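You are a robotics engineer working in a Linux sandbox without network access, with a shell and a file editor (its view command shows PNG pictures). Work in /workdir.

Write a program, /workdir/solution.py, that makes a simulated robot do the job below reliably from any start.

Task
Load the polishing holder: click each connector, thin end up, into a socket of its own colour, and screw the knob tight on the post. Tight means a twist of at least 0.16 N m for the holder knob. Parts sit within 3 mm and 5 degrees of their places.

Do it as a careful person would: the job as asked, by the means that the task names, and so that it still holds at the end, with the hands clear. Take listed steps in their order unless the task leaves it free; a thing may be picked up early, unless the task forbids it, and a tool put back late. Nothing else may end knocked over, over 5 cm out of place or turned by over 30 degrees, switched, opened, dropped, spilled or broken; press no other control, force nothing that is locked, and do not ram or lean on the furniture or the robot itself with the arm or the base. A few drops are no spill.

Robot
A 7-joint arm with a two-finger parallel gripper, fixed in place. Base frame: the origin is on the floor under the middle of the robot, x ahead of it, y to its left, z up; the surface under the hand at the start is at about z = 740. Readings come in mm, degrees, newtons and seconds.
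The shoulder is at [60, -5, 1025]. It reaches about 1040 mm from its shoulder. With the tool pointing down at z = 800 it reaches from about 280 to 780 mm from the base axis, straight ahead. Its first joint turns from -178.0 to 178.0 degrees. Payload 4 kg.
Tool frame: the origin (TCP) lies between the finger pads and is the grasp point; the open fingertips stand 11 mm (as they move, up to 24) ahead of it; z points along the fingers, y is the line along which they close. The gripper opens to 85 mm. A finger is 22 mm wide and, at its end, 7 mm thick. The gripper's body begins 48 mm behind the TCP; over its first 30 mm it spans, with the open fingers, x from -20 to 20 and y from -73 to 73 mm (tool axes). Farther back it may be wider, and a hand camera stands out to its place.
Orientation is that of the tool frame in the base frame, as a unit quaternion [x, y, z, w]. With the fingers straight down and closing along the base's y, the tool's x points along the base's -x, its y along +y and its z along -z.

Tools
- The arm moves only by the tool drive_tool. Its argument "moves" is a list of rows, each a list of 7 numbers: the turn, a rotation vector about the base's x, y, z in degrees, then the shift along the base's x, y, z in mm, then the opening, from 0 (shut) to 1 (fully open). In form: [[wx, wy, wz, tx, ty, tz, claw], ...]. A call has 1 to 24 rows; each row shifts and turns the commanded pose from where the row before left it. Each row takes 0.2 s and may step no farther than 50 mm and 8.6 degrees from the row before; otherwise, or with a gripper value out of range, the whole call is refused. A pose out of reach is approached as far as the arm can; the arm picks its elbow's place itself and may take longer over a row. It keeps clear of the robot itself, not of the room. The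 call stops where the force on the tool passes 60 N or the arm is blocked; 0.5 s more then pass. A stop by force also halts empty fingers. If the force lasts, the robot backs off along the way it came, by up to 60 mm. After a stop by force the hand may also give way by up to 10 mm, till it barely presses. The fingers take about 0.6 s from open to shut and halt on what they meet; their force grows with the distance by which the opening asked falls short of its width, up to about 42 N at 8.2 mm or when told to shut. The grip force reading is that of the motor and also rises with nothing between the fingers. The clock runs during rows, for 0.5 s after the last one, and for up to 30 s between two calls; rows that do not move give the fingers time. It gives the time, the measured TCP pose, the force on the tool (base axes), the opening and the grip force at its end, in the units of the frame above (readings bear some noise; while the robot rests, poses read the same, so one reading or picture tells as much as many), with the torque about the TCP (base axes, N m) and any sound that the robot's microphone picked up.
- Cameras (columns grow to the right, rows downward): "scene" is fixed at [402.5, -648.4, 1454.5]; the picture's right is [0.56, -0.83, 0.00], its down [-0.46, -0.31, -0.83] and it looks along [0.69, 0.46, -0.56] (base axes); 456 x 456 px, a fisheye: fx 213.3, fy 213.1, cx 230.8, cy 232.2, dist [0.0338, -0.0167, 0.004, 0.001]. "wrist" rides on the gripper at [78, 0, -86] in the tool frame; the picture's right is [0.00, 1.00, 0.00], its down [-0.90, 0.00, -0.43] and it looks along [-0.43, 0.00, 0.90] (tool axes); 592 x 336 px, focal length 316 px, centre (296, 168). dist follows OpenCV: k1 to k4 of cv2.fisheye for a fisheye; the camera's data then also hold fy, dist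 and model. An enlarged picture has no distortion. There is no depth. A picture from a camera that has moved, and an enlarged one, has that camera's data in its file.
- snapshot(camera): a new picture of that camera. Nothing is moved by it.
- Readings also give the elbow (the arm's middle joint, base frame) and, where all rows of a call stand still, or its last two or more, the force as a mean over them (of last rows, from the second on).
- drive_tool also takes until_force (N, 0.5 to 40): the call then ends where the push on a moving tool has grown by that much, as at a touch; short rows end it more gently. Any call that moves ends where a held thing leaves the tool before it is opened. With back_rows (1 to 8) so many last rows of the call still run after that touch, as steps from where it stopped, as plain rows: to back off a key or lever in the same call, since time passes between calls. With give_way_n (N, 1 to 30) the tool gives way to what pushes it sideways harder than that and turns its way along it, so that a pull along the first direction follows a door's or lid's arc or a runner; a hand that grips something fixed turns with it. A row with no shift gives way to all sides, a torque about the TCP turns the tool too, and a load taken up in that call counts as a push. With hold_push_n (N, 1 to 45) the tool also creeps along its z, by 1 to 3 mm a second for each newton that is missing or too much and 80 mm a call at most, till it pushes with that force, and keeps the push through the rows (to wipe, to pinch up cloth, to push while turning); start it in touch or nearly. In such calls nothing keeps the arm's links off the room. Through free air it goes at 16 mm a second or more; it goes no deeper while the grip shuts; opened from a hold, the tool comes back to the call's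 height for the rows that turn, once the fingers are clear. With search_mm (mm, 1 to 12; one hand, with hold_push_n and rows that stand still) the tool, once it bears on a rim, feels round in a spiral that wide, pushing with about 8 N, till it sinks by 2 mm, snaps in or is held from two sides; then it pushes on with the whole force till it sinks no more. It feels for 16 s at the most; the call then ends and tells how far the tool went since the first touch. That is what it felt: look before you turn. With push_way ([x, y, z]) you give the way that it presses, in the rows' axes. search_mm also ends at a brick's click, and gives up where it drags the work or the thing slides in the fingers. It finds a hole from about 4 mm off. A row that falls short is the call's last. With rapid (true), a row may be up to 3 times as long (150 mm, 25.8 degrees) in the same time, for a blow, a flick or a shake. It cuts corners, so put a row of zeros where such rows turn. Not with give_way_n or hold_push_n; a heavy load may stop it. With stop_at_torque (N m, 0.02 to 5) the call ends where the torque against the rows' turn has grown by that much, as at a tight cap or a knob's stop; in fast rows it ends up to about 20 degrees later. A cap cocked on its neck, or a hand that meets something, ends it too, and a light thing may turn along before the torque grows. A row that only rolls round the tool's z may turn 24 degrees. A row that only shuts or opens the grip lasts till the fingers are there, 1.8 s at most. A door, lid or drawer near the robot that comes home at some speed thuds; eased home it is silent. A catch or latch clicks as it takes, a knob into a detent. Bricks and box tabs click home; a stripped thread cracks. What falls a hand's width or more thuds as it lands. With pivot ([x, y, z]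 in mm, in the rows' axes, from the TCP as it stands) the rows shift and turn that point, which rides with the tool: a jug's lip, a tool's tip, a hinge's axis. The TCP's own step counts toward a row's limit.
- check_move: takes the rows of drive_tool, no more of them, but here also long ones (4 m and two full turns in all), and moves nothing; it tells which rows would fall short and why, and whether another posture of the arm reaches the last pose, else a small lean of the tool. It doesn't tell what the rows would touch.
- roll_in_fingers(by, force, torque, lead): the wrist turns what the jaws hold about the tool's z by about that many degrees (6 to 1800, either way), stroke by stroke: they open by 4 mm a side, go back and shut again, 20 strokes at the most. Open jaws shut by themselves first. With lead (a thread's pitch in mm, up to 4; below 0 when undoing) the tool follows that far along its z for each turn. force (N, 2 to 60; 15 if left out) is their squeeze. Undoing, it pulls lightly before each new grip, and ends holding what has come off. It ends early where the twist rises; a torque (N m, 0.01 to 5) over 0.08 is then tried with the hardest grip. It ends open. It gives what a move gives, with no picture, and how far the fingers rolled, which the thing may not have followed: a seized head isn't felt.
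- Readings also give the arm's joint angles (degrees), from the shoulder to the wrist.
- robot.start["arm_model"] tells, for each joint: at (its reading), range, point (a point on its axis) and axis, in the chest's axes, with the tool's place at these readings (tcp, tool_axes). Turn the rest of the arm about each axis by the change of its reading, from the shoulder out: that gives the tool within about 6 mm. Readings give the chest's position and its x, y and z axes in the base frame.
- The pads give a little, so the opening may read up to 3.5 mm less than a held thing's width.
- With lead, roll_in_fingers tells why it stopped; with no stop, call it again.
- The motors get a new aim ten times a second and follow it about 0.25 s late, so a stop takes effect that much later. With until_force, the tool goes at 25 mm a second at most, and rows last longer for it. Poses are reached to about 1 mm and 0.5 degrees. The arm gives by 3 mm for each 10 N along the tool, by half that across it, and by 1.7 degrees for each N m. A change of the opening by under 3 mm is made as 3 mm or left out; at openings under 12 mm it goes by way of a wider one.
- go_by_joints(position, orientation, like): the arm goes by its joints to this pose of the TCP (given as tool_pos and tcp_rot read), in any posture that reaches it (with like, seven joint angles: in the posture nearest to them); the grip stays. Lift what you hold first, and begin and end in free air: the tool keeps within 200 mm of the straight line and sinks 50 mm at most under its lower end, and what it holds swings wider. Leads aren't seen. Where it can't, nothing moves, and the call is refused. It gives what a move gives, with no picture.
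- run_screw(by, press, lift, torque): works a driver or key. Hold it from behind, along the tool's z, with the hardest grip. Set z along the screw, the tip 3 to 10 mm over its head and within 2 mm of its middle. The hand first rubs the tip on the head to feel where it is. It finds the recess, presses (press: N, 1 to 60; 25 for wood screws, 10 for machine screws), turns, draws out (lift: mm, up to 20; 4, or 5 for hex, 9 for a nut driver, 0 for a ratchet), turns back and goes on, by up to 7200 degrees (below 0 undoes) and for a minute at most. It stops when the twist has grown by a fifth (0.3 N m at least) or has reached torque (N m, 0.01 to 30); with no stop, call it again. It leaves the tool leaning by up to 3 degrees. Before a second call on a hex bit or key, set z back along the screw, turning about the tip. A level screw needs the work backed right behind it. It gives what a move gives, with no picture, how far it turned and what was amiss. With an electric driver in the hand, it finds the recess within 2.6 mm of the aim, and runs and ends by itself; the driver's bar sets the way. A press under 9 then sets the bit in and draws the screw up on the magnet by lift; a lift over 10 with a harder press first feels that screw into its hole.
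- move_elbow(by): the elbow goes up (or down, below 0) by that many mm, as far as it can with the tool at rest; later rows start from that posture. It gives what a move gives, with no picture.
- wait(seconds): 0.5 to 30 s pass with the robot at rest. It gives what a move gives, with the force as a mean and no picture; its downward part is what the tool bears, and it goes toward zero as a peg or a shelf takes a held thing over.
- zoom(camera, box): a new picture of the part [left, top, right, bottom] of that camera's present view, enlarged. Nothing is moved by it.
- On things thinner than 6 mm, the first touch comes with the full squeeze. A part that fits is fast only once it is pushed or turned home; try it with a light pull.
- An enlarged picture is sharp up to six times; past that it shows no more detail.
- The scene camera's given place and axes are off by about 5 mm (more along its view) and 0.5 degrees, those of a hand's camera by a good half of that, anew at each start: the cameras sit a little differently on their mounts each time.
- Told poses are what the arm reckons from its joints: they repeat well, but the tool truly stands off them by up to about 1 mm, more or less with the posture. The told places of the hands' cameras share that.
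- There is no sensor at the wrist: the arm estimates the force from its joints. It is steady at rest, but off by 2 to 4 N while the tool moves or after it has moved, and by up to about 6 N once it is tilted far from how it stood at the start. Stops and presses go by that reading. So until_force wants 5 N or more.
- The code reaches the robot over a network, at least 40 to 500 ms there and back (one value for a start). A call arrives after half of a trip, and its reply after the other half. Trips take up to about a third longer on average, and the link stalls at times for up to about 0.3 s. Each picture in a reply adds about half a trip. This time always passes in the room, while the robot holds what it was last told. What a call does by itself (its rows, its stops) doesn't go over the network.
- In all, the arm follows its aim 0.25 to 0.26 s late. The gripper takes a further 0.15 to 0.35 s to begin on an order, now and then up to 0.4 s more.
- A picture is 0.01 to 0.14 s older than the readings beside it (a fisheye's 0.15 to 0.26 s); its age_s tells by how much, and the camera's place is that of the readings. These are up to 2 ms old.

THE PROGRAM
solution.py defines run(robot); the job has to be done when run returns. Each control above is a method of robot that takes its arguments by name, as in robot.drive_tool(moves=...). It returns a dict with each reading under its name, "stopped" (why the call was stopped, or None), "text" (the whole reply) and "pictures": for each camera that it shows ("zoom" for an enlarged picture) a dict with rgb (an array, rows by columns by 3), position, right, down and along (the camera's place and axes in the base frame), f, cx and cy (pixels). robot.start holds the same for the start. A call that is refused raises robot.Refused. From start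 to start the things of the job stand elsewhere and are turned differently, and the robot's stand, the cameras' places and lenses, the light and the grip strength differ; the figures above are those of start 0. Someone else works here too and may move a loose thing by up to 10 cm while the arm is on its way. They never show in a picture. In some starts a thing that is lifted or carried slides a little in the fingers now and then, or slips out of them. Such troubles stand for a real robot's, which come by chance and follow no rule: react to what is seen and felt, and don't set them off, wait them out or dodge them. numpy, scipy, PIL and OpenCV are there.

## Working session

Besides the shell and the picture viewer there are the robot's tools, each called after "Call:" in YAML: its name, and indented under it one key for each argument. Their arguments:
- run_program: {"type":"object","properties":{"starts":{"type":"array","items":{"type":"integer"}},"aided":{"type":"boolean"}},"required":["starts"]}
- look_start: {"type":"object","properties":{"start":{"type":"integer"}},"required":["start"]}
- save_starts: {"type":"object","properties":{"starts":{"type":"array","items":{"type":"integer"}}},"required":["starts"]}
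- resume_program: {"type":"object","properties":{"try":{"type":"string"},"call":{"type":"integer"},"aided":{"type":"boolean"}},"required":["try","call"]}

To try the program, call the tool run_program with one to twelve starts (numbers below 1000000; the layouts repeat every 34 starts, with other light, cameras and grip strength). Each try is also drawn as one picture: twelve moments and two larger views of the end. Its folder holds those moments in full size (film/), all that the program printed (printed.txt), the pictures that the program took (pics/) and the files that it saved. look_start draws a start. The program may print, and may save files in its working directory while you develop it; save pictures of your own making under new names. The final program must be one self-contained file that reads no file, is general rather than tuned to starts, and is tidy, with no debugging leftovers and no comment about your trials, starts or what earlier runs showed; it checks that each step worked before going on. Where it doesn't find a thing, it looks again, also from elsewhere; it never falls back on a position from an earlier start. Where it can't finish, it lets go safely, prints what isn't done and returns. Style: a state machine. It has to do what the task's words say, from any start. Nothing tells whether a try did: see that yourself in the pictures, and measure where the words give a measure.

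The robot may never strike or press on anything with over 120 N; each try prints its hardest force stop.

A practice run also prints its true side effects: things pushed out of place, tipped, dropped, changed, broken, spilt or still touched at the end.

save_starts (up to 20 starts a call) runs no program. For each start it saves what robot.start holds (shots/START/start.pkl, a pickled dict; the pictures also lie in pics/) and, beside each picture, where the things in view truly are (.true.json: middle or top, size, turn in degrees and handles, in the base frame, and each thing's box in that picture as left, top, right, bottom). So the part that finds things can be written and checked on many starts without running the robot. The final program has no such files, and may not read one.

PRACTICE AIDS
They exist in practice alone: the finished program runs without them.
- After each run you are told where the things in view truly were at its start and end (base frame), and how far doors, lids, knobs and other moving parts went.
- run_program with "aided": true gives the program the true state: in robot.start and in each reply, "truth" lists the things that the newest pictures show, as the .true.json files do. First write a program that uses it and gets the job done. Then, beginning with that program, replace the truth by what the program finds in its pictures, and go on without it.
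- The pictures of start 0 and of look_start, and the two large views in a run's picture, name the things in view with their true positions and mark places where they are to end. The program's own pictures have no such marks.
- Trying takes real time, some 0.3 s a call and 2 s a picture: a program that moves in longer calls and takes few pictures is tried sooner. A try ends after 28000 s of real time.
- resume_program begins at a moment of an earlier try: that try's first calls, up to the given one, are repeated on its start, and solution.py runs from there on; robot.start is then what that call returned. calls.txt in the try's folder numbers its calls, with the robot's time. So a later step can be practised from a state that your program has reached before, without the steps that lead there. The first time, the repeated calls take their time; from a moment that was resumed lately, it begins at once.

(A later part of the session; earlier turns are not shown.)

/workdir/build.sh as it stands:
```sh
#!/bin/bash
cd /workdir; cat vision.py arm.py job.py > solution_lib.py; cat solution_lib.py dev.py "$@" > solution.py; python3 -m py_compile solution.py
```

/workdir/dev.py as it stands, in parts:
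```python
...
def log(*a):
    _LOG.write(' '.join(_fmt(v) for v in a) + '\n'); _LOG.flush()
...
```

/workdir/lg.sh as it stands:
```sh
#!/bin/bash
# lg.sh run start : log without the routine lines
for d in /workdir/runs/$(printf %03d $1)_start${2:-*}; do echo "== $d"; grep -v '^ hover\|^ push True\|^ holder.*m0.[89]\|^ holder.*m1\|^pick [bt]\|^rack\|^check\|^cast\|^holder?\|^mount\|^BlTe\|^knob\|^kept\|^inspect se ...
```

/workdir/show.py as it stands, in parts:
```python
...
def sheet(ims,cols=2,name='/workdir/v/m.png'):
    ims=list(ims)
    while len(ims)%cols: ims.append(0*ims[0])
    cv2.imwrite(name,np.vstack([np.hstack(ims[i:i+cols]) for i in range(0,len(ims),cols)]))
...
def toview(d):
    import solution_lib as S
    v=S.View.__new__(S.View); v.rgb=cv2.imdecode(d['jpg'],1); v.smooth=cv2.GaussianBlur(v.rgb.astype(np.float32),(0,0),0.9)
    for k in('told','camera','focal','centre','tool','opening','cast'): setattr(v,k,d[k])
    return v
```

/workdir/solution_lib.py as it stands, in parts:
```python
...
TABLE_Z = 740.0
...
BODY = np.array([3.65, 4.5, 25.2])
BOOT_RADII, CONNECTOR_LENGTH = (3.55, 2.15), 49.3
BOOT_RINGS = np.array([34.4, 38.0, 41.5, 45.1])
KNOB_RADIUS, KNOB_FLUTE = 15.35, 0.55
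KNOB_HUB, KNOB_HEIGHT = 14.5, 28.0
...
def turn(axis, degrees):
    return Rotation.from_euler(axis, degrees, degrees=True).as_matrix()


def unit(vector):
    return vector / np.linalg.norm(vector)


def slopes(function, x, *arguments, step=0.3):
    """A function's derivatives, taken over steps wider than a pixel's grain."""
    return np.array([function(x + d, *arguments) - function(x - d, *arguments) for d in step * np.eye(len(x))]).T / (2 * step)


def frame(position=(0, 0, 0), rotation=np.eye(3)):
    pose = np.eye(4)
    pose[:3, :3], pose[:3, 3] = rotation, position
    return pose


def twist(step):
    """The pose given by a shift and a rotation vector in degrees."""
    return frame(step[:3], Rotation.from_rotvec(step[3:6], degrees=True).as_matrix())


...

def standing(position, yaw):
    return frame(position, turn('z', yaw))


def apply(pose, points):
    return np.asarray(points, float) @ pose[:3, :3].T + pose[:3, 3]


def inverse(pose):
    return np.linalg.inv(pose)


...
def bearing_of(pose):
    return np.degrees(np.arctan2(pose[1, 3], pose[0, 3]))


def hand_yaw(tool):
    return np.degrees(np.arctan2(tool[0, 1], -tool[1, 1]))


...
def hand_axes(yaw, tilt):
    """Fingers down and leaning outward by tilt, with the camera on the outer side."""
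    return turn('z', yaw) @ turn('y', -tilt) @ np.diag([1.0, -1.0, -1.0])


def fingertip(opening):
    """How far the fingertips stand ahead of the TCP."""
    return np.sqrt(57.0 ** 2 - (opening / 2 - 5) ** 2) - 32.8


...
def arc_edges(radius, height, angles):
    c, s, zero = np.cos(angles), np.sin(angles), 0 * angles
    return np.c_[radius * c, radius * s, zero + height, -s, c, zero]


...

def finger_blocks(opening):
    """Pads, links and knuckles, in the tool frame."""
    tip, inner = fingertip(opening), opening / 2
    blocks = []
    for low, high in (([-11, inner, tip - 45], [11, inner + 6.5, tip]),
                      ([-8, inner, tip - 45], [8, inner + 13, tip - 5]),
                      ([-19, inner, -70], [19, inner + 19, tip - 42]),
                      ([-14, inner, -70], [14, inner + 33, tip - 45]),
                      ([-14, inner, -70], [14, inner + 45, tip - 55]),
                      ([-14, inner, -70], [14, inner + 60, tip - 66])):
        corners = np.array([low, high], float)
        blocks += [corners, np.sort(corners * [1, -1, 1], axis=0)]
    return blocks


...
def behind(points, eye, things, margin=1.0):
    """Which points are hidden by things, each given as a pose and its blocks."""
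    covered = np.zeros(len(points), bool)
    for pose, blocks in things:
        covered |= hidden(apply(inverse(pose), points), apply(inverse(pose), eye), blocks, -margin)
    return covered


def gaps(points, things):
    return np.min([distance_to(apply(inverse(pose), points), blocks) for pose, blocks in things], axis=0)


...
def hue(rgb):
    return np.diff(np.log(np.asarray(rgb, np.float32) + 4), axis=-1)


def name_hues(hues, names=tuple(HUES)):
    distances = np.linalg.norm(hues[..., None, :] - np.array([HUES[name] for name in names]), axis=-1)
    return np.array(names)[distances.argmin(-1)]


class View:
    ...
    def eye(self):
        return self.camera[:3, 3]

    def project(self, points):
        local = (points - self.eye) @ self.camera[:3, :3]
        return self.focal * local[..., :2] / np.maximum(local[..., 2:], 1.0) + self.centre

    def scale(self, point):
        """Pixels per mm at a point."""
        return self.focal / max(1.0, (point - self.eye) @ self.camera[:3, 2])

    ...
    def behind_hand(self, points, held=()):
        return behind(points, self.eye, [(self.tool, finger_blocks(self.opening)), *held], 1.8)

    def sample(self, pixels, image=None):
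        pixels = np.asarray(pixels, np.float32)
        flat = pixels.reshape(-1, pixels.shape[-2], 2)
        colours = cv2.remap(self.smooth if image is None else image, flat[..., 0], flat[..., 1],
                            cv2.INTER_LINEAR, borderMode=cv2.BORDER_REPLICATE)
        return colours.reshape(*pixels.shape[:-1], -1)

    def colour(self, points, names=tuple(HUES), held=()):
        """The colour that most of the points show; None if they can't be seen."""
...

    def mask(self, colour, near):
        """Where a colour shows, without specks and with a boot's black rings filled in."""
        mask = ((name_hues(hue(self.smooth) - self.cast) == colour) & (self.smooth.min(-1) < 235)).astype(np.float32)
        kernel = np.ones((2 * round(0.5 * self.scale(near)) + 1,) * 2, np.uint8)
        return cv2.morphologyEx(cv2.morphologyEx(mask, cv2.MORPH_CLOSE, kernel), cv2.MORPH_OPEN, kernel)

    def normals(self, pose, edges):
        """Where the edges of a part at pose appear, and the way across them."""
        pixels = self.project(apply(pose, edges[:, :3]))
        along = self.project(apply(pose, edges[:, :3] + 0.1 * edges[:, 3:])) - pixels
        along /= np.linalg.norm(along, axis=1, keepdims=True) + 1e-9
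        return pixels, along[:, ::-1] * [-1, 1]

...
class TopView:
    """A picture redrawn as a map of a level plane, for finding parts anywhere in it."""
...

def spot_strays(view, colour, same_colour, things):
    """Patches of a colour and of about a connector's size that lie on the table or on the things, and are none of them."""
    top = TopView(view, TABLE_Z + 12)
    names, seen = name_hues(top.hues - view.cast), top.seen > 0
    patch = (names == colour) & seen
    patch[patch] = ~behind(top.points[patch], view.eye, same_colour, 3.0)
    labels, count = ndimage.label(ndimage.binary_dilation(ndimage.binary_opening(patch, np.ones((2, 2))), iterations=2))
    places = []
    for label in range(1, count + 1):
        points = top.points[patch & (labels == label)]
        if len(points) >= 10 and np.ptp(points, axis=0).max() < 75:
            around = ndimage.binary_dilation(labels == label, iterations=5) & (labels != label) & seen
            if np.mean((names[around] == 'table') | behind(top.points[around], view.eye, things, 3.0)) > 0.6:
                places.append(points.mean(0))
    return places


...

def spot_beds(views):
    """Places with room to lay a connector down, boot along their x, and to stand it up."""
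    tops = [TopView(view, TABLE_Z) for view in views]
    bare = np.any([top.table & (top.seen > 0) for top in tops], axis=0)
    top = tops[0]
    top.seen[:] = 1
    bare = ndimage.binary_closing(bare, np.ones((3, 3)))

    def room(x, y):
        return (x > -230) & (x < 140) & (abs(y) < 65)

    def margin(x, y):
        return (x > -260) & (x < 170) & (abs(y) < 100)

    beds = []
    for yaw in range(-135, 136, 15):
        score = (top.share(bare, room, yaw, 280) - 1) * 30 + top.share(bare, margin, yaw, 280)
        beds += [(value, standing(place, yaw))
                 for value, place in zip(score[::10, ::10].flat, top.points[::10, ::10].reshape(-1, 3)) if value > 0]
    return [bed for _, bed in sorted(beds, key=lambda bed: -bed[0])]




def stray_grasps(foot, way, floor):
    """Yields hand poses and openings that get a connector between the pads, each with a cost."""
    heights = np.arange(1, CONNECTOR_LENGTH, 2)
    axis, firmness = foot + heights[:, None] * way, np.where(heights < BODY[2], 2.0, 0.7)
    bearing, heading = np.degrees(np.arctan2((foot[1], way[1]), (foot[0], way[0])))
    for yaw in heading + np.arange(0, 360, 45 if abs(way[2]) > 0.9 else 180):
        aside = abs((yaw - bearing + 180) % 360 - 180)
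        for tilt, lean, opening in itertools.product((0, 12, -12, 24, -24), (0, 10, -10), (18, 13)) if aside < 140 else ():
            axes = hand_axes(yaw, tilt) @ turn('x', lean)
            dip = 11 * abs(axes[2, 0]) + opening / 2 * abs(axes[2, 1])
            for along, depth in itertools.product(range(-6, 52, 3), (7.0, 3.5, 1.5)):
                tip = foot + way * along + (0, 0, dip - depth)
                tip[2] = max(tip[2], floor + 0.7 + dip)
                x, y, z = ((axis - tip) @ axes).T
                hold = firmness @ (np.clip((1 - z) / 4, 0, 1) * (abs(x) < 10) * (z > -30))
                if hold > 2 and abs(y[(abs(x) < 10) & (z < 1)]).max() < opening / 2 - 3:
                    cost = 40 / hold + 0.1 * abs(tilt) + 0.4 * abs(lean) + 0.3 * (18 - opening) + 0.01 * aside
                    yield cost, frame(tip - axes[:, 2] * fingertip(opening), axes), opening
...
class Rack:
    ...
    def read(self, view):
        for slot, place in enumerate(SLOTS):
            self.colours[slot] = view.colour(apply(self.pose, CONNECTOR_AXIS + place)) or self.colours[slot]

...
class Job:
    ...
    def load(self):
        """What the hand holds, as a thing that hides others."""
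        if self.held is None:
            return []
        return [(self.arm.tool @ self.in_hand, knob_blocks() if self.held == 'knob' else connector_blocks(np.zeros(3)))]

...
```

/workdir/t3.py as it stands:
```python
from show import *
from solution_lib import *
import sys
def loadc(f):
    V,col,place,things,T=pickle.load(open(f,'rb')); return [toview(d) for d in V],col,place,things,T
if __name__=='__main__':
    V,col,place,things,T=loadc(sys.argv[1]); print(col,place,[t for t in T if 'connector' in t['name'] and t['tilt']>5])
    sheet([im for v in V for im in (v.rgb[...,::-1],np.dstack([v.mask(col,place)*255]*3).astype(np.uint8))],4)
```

```bash
cd /workdir && ./lg.sh 20 '*' 300; python3 - <<'E'
from t3 import *
V,col,place,things,T=loadc('runs/020_start20/carve1.pkl')
sheet([v.rgb[...,::-1] for v in V],3)
E
```

```text
== /workdir/runs/020_start20
DROPPED [([579.0, 74.0, 808.0], 40.0, 1)]
TROUBLE set_knob stop 512.9 [587, 108, 956] [-16, 48, -61, 72, 41, 81, 36] 84.8
END 12 False 512.9
```

View /workdir/v/m.png

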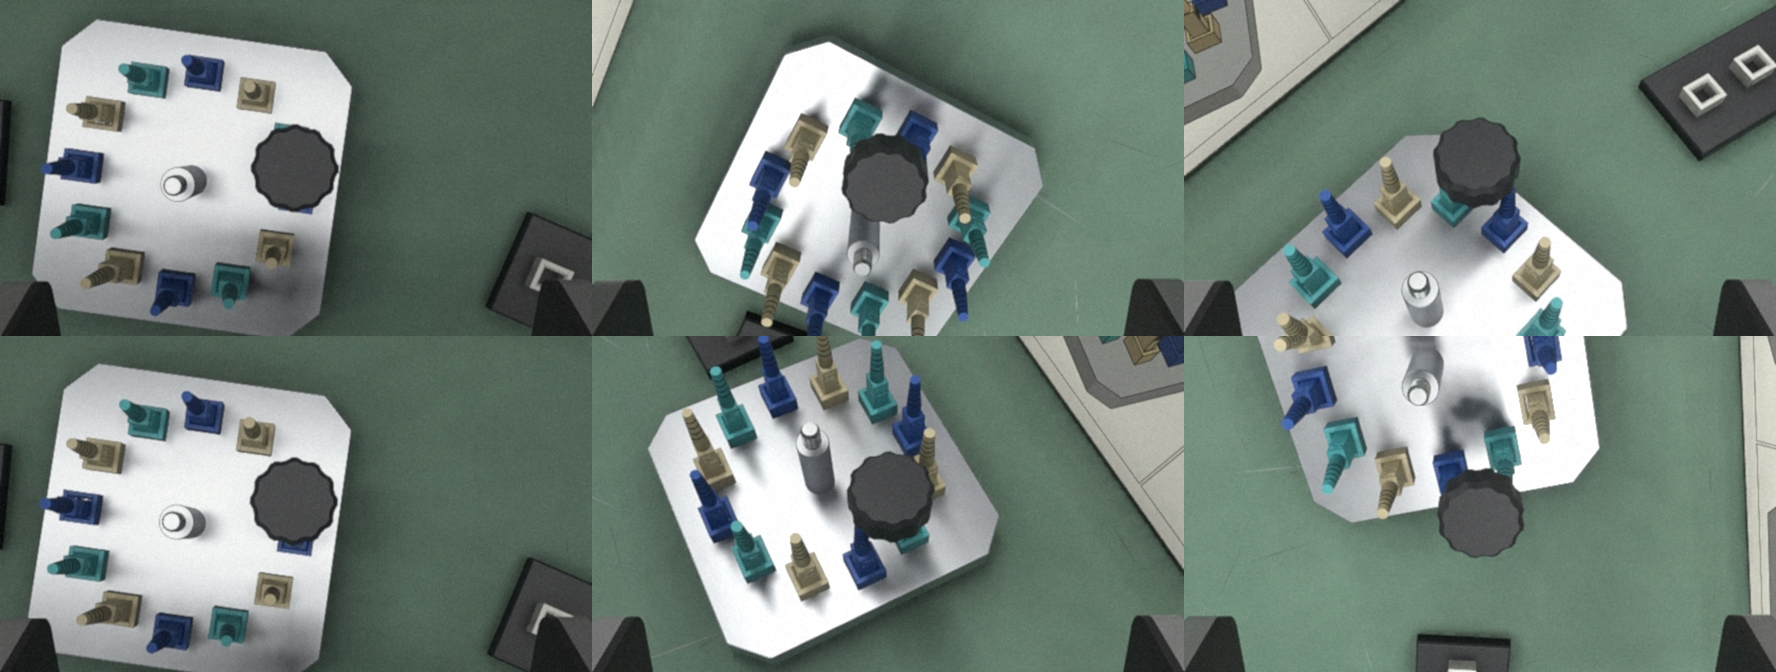

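```bash
cd /workdir && cp vision.py vision_v2.py && cp job.py job_v2.py && cp arm.py arm_v2.py && cat > t9.py <<'E'
from show import *
from solution_lib import *
np.set_printoptions(precision=2,suppress=True,linewidth=200)
out=[];pl=[]
for run in sorted(glob.glob('runs/01[3-8]*')):
    if not glob.glob(run+'/fits.pkl'): continue
    for d in load(run):
        if d['kind']=='knob_outline' and d['match']>.6 and d['pose'][2,3]<745 or d['kind']=='<lambda>' and d['id']<5:
            v=toview(d); L=v.smooth.mean(-1); n=name_hues(hue(v.smooth)-v.cast); t=np.median(L[n=='table'])
            a=np.radians(np.arange(0,360,15))
            if d['kind']=='knob_outline':
                P=np.vstack([np.c_[r*np.cos(a),r*np.sin(a),0*a+28] for r in(4,8,11)]); px=v.project(apply(d['pose'],P)); c=v.sample(px)
                out.append([np.median(c.mean(-1))/t,t,*np.median(hue(c),0)-v.cast,np.mean(name_hues(hue(c)-v.cast)=='grey')])
            else:
                P=np.vstack([np.c_[r*np.cos(a),r*np.sin(a),0*a] for r in(25,32,60)]); c=v.sample(v.project(apply(d['pose'],P))); pl.append(np.percentile(c.mean(-1)/t,[10,50]))
print(len(out));print(np.percentile(out,[0,5,25,50,75,95,100],axis=0).T); print(np.percentile(pl,[0,5,25,50,75,95,100],axis=0).T)
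E
python3 t9.py
```

```text
71
[[  0.37   0.41   0.49   0.56   0.65   0.76   0.83]
 [ 78.56  84.92  95.84 110.07 119.14 135.26 160.79]
 [  0.06   0.07   0.08   0.08   0.09   0.1    0.1 ]
 [ -0.04  -0.03  -0.02  -0.02  -0.01  -0.    -0.  ]
 [  1.     1.     1.     1.     1.     1.     1.  ]]
[[0.77 1.26 1.42 1.51 1.88 2.57 2.65]
 [1.02 1.86 2.03 2.15 2.68 3.02 3.25]]
```

```bash
cd /workdir && python3 - <<'E'
s=open('vision.py').read()
# shapes
s=s.replace('''def finger_blocks(opening):''','''class Shape:
    """A loose part, taken as round about its z: its radii by height, and the span that is best to hold."""

    def __init__(self, heights, radii, handle):
        self.heights, self.radii, self.handle = heights, radii, handle
        self.length, self.width = heights[-1], 2 * max(radii)
        levels = np.unique(np.r_[heights, np.arange(2, self.length, 4)])
        angles = np.radians(np.arange(0, 360, 15))
        self.surface = np.vstack([arc_edges(self.radius(level), level, angles)[:, :3] for level in levels])
        self.axis = np.linspace((0, 0, 1), (0, 0, self.length - 1), int(self.length / 2))

    def radius(self, height):
        return np.interp(height, self.heights, self.radii, left=0, right=0)

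    def rim(self, eye):
        """The points of the surface that make its outline as seen from eye."""
        rays = self.surface[:, None] + unit(eye) * np.arange(-40.5, 41)[:, None]
        inside = np.hypot(rays[..., 0], rays[..., 1]) < 0.98 * self.radius(rays[..., 2]) - 0.05
        return self.surface[~inside.any(1)]


CONNECTOR = Shape((0, BODY[2], BODY[2] + 0.1, CONNECTOR_LENGTH), (BODY[1], BODY[1], *BOOT_RADII), (5, BODY[2]))
KNOB = Shape((0, KNOB_HUB - 0.1, KNOB_HUB, KNOB_HEIGHT - 2, KNOB_HEIGHT),
             (HUB_RADIUS, HUB_RADIUS, KNOB_RADIUS, KNOB_RADIUS, KNOB_RADIUS - 2), (KNOB_HUB, KNOB_HEIGHT))


def finger_blocks(opening):''')
s=s.replace("KNOB_RADIUS, KNOB_FLUTE = 15.35, 0.55","KNOB_RADIUS, KNOB_FLUTE, HUB_RADIUS = 15.35, 0.55, 8.0")
s=s.replace('''def standing(position, yaw):''','''def pointing(position, way):
    """A pose whose z lies along way."""
    return frame(position, Rotation.align_vectors([way], [(0, 0, 1)])[0].as_matrix())


def standing(position, yaw):''')
a=s.index("    def mask(self"); b=s.index("    def normals(self")
s=s[:a]+'''    def mask(self, colour, near):
        """Where a colour or black shows, without specks and with a boot's rings filled in."""
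        names, light = name_hues(hue(self.smooth) - self.cast), self.smooth.mean(-1)
        if colour == 'black':
            mask = (names == 'grey') & (light < np.median(light[names == 'table'] if (names == 'table').any() else light))
        else:
            mask = (names == colour) & (light < 240)
        kernel = np.ones((2 * round(0.5 * self.scale(near)) + 1,) * 2, np.uint8)
        mask = cv2.morphologyEx(mask.astype(np.float32), cv2.MORPH_CLOSE, kernel)
        return cv2.morphologyEx(mask, cv2.MORPH_OPEN, kernel)

'''+s[b:]
a=s.index("def spot_strays"); b=s.index("def spot_beds")
s=s[:a]+'''def spot_strays(view, shape, colour, same_colour, things):
    """Patches of a part's colour and about its size that lie on the table or on the things, and are none of them."""
    top = TopView(view, TABLE_Z + 12)
    table, seen = name_hues(top.hues - view.cast) == 'table', top.seen > 0
    patch = (view.sample(view.project(top.points), view.mask(colour, top.points[seen].mean(0)))[..., 0] > 0.5) & seen
    patch[patch] = ~behind(top.points[patch], view.eye, same_colour, 3.0)
    cores = ndimage.binary_opening(patch, np.ones((int(shape.width / 2 / top.CELL),) * 2))
    labels, count = ndimage.label(ndimage.binary_dilation(cores, iterations=2))
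    places = []
    for label in range(1, count + 1):
        points = top.points[patch & (labels == label)]
        if len(points) >= 10 and np.ptp(points, axis=0).max() < 75:
            around = ndimage.binary_dilation(labels == label, iterations=5) & (labels != label) & seen
            if np.mean(table[around] | behind(top.points[around], view.eye, things, 3.0)) > 0.6:
                places.append(points.mean(0))
    return places


def carve(views, masks, near, things):
    """Middle and long axis of the largest space, free of things, that shows in the masks of nearly all views."""
    cell = 1.5
    grid = np.moveaxis(np.mgrid[-66:66:cell, -66:66:cell, 0.5:95:cell], 0, -1) + (*near[:2], TABLE_Z)
    shows = np.array([view.sample(view.project(grid), mask)[..., 0] > 0.5 for view, mask in zip(views, masks)])
    solid = shows.sum(0) >= 3
    points, shows = grid[solid], shows[:, solid]
    seen = np.array([view.inside(view.project(points)) & ~view.behind_hand(points, things) for view in views])
    agreed = ((shows & seen).sum(0) >= 2) & ((seen & ~shows).sum(0) <= seen.sum(0) // 5)
    solid[solid] = agreed & (gaps(points, things) > 0.5)
    if solid.sum() * cell ** 3 < 300:
        return None
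    labels, _ = ndimage.label(ndimage.binary_dilation(solid, iterations=2))
    points = grid[solid & (labels == np.bincount(labels[solid]).argmax())]
    return points.mean(0), np.linalg.svd(points - points.mean(0), full_matrices=False)[2][0]


def fit_stray(views, shape, colour, near, things):
    """The pose of a part that lies or stands anyhow, from its outline in several views."""
    masks = [view.mask(colour, near) for view in views]
    carved = carve(views, masks, near, things)
    if carved is None:
        return None
    fields = [np.float32((ndimage.distance_transform_edt(mask == 0) - ndimage.distance_transform_edt(mask)) / view.scale(near))
              for view, mask in zip(views, masks)]

    def refine(pose, loss):
        """A better pose, and its merit: the share of the outline on the colour's rim, less what is off the colour."""
        rims, count = [], 0
        for view, field in zip(views, fields):
            rim = shape.rim(apply(inverse(pose), view.eye))
            points, count = apply(pose, rim), count + len(rim)
            seen = view.inside(view.project(points), 2) & ~view.behind_hand(points, things)
            rims += [(view, field, rim[seen])] if seen.any() else []

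        def pose_at(x):
            return pose @ twist([*x[:3], *(2 * x[3:]), 0])

        def residuals(x):
            trial = pose_at(x)
            errors = [view.sample(view.project(apply(trial, rim)), field)[:, 0] for view, field, rim in rims]
            return np.concatenate([*errors, [10 * max(0, TABLE_Z - 1 - apply(trial, shape.surface)[:, 2].min())]])

        x = least_squares(residuals, np.zeros(5), lambda x: slopes(residuals, x), loss=loss, f_scale=0.7, max_nfev=10).x
        errors, buried = residuals(x), gaps(apply(pose_at(x), shape.axis), things) < 0
        return (np.sum(abs(errors) < 1) - np.sum(errors > 2)) / count - buried.mean(), pose_at(x)

    middle, axis = carved
    seeds = [(sign * axis, along) for sign in (1, -1) for along in (0.2, 0.4, 0.6, 0.8)]
    seeds += [(unit(way), 0.5) for way in itertools.product((-1, 0, 1), repeat=3) if np.count_nonzero(way) in (1, 3)]
    results = [(0, pointing(middle - way * along * shape.length, way)) for way, along in seeds]
    for loss, kept in (('soft_l1', 10), ('soft_l1', 5), ('cauchy', 3), ('cauchy', 1)):
        results = sorted((refine(pose, loss) for _, pose in results), key=lambda result: -result[0])[:kept]
        log('  merits', np.array([r[0] for r in results])) if kept == 5 else 0
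    merit, pose = results[0]
    log('stray fit', round(merit, 2))
    return pose if merit > 0.42 else None


'''+s[b:]
a=s.index("def stray_grasps")
s=s[:a]+'''def stray_grasps(shape, pose, floor):
    """Yields hand poses and openings that get a part between the pads, each with a cost."""
    way, axis, surface = pose[:3, 2], apply(pose, shape.axis), apply(pose, shape.surface[::3])
    firmness = np.where(shape.radius(shape.axis[:, 2]) > 0.49 * shape.width, 2.0, 0.7)
    heading = np.degrees(np.arctan2(way[1], way[0]))
    turns = np.arange(0, 360, 45 if abs(way[2]) > 0.9 else 90)
    yaws = [yaw for yaw in heading + turns if degrees_apart(yaw, bearing_of(pose)) < 140]
    for yaw, tilt, lean, play in itertools.product(yaws, (0, 12, -12, 24, -24), (0, 10, -10), (9, 4)):
        axes, opening = hand_axes(yaw, tilt) @ turn('x', lean), round(shape.width) + play
        dip = 11 * abs(axes[2, 0]) + opening / 2 * abs(axes[2, 1])
        for along, depth in itertools.product(np.arange(-6, shape.length + 3, 3), (7.0, 3.5, 1.5)):
            tip = apply(pose, (0, 0, along)) + (0, 0, dip - depth)
            tip[2] = max(tip[2], floor + 0.7 + dip)
            x, _, z = ((axis - tip) @ axes).T
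            hold = firmness @ (np.clip((1 - z) / 4, 0, 1) * np.clip((11 - abs(x)) / 6, 0, 1) * (z > -30))
            x, y, z = ((surface - tip) @ axes).T
            if hold > 1.5 and not ((abs(x) < 11) & (z < 0) & (abs(y) > opening / 2 - 0.5)).any():
                cost = (40 / hold + 0.1 * abs(tilt) + 0.4 * abs(lean) + 0.3 * (9 - play) + 3 * abs(way @ axes[:, 1])
                        + 0.01 * degrees_apart(yaw, bearing_of(pose)))
                yield cost, frame(tip - axes[:, 2] * fingertip(opening), axes), opening
'''
s=s.replace('''def hand_yaw(tool):''','''def degrees_apart(first, second):
    return abs((first - second + 180) % 360 - 180)


def hand_yaw(tool):''')
s=s.replace("    return vector / np.linalg.norm(vector)","    return np.divide(vector, np.linalg.norm(vector))")
s=s.replace('''def slopes(function, x, *arguments, step=0.3):''','''def slopes(function, x, step=0.3):''').replace("function(x + d, *arguments) - function(x - d, *arguments)","function(x + d) - function(x - d)")
s=s.replace('"""Places with room to lay a connector down, boot along their x, and to stand it up."""','"""Places with room to lay a part down, its top along their x, and to stand it up."""')
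open('vision.py','w').write(s)
E
./build.sh; cat > t4.py <<'E'
from t3 import *
import solution_lib as S,time
np.set_printoptions(precision=2,suppress=True,linewidth=200)
L=[]
S.log=lambda *a:L.append(a[1])
for f in sys.argv[1:]:
    V,col,place,things,T=loadc(f); t=time.time(); L.clear()
    sh=KNOB if col in('knob','black') else CONNECTOR
    if things and sh is KNOB: col='black'
    r=fit_stray(V,sh,col,place,things)
    if r is not None:
        m=apply(r,(0,0,sh.length/2)); tt=min([t for t in T if ('knob' if sh is KNOB else 'connector') in t['name']],key=lambda t:np.linalg.norm(t['centre']-m))
        print(f[5:],col,*L,tt['centre']-m,round(np.degrees(np.arccos(r[2,2]))),tt['tilt'],round(time.time()-t,1))
    else: print(f,None,*L)
E
python3 t4.py runs/020*/carve* runs/01[78]*/carve*
```

```text
020_start20/carve1.pkl black [0.84 0.84 0.84 0.84 0.84] 0.84 [-0.88 -1.02 -0.12] 1 1 2.8
017_start1/carve1.pkl teal [0.58 0.53 0.52 0.51 0.51] 0.53 [0.29 0.89 0.11] 107 104 1.9
017_start1/carve10.pkl blue [0.28 0.24 0.22 0.21 0.2 ] 0.53 [-20.47 188.85  26.08] 86 0 2.3
017_start1/carve11.pkl beige [0.87 0.87 0.87 0.87 0.87] 0.87 [ 0.06 -0.07 -0.37] 91 90 1.5
017_start1/carve12.pkl beige [0.9  0.9  0.89 0.89 0.88] 0.9 [-0.09  0.61 -0.45] 90 90 1.4
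017_start1/carve13.pkl beige [0.9  0.89 0.89 0.89 0.89] 0.89 [-0.28  0.89 -0.21] 1 0 1.3
017_start1/carve2.pkl teal [0.97 0.97 0.96 0.96 0.96] 0.97 [-0.71  0.18 -1.01] 90 90 1.3
017_start1/carve3.pkl teal [0.83 0.83 0.83 0.81 0.81] 0.81 [-0.68  0.84  0.09] 0 0 1.2
017_start1/carve4.pkl blue [0.58 0.58 0.58 0.57 0.57] 0.56 [-0.83 -0.25 -0.21] 89 90 2.0
017_start1/carve5.pkl blue [0.59 0.59 0.58 0.57 0.57] 0.54 [-1.01 -0.2  -0.15] 89 90 1.9
017_start1/carve6.pkl blue [0.56 0.55 0.55 0.55 0.55] 0.53 [-0.5   0.51 -0.19] 90 90 2.0
017_start1/carve7.pkl blue [0.57 0.56 0.56 0.56 0.56] 0.55 [-0.53  0.44 -0.09] 91 90 2.1
017_start1/carve8.pkl blue [0.58 0.57 0.56 0.55 0.53] 0.56 [-0.51  0.87 -0.16] 89 90 2.0
017_start1/carve9.pkl blue [0.55 0.54 0.54 0.54 0.54] 0.5 [-0.91  0.48 -0.18] 89 90 2.1
017_start10/carve1.pkl teal [0.76 0.76 0.76 0.75 0.75] 0.75 [-0.9  -0.54  0.54] 1 0 1.6
017_start10/carve10.pkl beige [0.79 0.78 0.78 0.78 0.78] 0.79 [-0.29 -1.14  0.15] 0 0 1.3
017_start10/carve2.pkl teal [0.96 0.96 0.96 0.96 0.96] 0.96 [-0.36 -1.43 -0.86] 90 90 1.4
017_start10/carve3.pkl teal [0.82 0.82 0.82 0.81 0.81] 0.83 [-0.74 -0.52  0.36] 1 0 1.4
017_start10/carve4.pkl blue [0.58 0.55 0.53 0.52 0.46] 0.48 [-1.4  -0.43  0.18] 91 90 2.2
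017_start10/carve5.pkl blue [0.5  0.45 0.45 0.44 0.44] 0.43 [-1.59 -0.82 -0.04] 91 90 2.0
017_start10/carve6.pkl blue [0.93 0.93 0.93 0.93 0.92] 0.93 [-0.89 -0.64 -0.88] 90 90 1.4
017_start10/carve7.pkl blue [0.79 0.79 0.79 0.79 0.79] 0.79 [-0.19 -0.66  0.23] 1 0 1.3
017_start10/carve8.pkl beige [0.81 0.8  0.7  0.64 0.62] 0.8 [-1.38 -0.53 -0.64] 108 108 1.9
017_start10/carve9.pkl beige [0.94 0.94 0.94 0.94 0.94] 0.94 [-0.85 -0.98 -1.05] 90 90 1.4
018_start17/carve1.pkl teal [0.89 0.87 0.87 0.87 0.87] 0.87 [ 0.16  1.7  -1.01] 93 90 1.6
018_start17/carve2.pkl teal [0.87 0.87 0.87 0.86 0.86] 0.86 [ 0.2   1.81 -1.01] 91 90 1.7
018_start17/carve3.pkl teal [0.82 0.82 0.82 0.82 0.82] 0.82 [-0.64  1.87 -0.17] 90 90 1.6
018_start17/carve4.pkl teal [0.84 0.84 0.83 0.83 0.83] 0.82 [-0.59  0.97 -0.15] 0 0 1.4
018_start19/carve1.pkl blue [0.93 0.92 0.92 0.92 0.92] 0.92 [ 0.05 -0.1  -0.03] 91 90 1.6
018_start19/carve2.pkl blue [0.9 0.9 0.9 0.9 0.9] 0.89 [-0.26 -0.65  0.32] 1 0 1.4
018_start19/carve3.pkl blue [0.79 0.78 0.78 0.78 0.78] 0.78 [-0.18  0.    0.11] 0 0 1.4
018_start19/carve4.pkl blue [0.94 0.94 0.94 0.94 0.94] 0.94 [-0.43 -0.65 -0.7 ] 91 90 1.4
018_start19/carve5.pkl blue [0.79 0.78 0.77 0.77 0.77] 0.79 [-0.76 -0.21  0.38] 0 0 1.3
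018_start19/carve6.pkl teal [0.95 0.95 0.95 0.95 0.95] 0.95 [ 0.26 -0.26 -0.74] 91 90 1.8
018_start19/carve7.pkl teal [0.95 0.95 0.94 0.94 0.94] 0.95 [ 0.01 -0.16 -1.12] 91 90 1.7
018_start19/carve8.pkl teal [0.79 0.79 0.77 0.77 0.77] 0.77 [-0.82 -0.16  0.26] 0 0 1.4
```

```bash
cd /workdir && python3 - <<'E'
s=open('vision.py').read()
s=s.replace("/ count - buried.mean(), pose_at(x)","/ max(len(errors), count / 2) - buried.mean(), pose_at(x)")
s=s.replace("return pose if merit > 0.42 else None","return pose if merit > 0.6 else None")
open('vision.py','w').write(s)
E
./build.sh; python3 t4.py runs/020*/carve* runs/017_start1/carve{1,10,4,5,6,7,8,9}.pkl runs/017_start10/carve{1,4,5,8}.pkl
```

```text
020_start20/carve1.pkl black [0.88 0.88 0.88 0.88 0.87] 0.88 [-0.88 -1.02 -0.12] 1 1 2.8
017_start1/carve1.pkl teal [0.81 0.77 0.76 0.76 0.75] 0.78 [0.22 0.91 0.16] 107 104 2.0
runs/017_start1/carve10.pkl None [0.28 0.24 0.22 0.21 0.2 ] 0.53
017_start1/carve4.pkl blue [0.83 0.83 0.82 0.82 0.82] 0.81 [-0.78 -0.29 -0.27] 90 90 2.1
017_start1/carve5.pkl blue [0.81 0.8  0.8  0.79 0.79] 0.77 [-1.01 -0.2  -0.15] 89 90 2.0
017_start1/carve6.pkl blue [0.81 0.81 0.8  0.79 0.79] 0.78 [-0.5   0.51 -0.19] 90 90 2.1
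017_start1/carve7.pkl blue [0.82 0.82 0.82 0.81 0.81] 0.81 [-0.53  0.44 -0.09] 91 90 2.3
017_start1/carve8.pkl blue [0.82 0.81 0.8  0.79 0.78] 0.81 [-0.51  0.87 -0.16] 89 90 2.0
017_start1/carve9.pkl blue [0.79 0.78 0.78 0.78 0.78] 0.75 [-0.91  0.48 -0.18] 89 90 2.2
017_start10/carve1.pkl teal [0.76 0.76 0.75 0.75 0.75] 0.75 [-0.9  -0.54  0.54] 1 0 1.7
017_start10/carve4.pkl blue [0.92 0.89 0.89 0.86 0.83] 0.89 [-1.42 -1.12  0.25] 87 90 2.2
017_start10/carve5.pkl blue [0.76 0.74 0.72 0.72 0.71] 0.72 [-1.59 -0.82 -0.04] 91 90 2.2
017_start10/carve8.pkl beige [0.82 0.81 0.81 0.77 0.77] 0.81 [-1.38 -0.53 -0.64] 108 108 1.8
```

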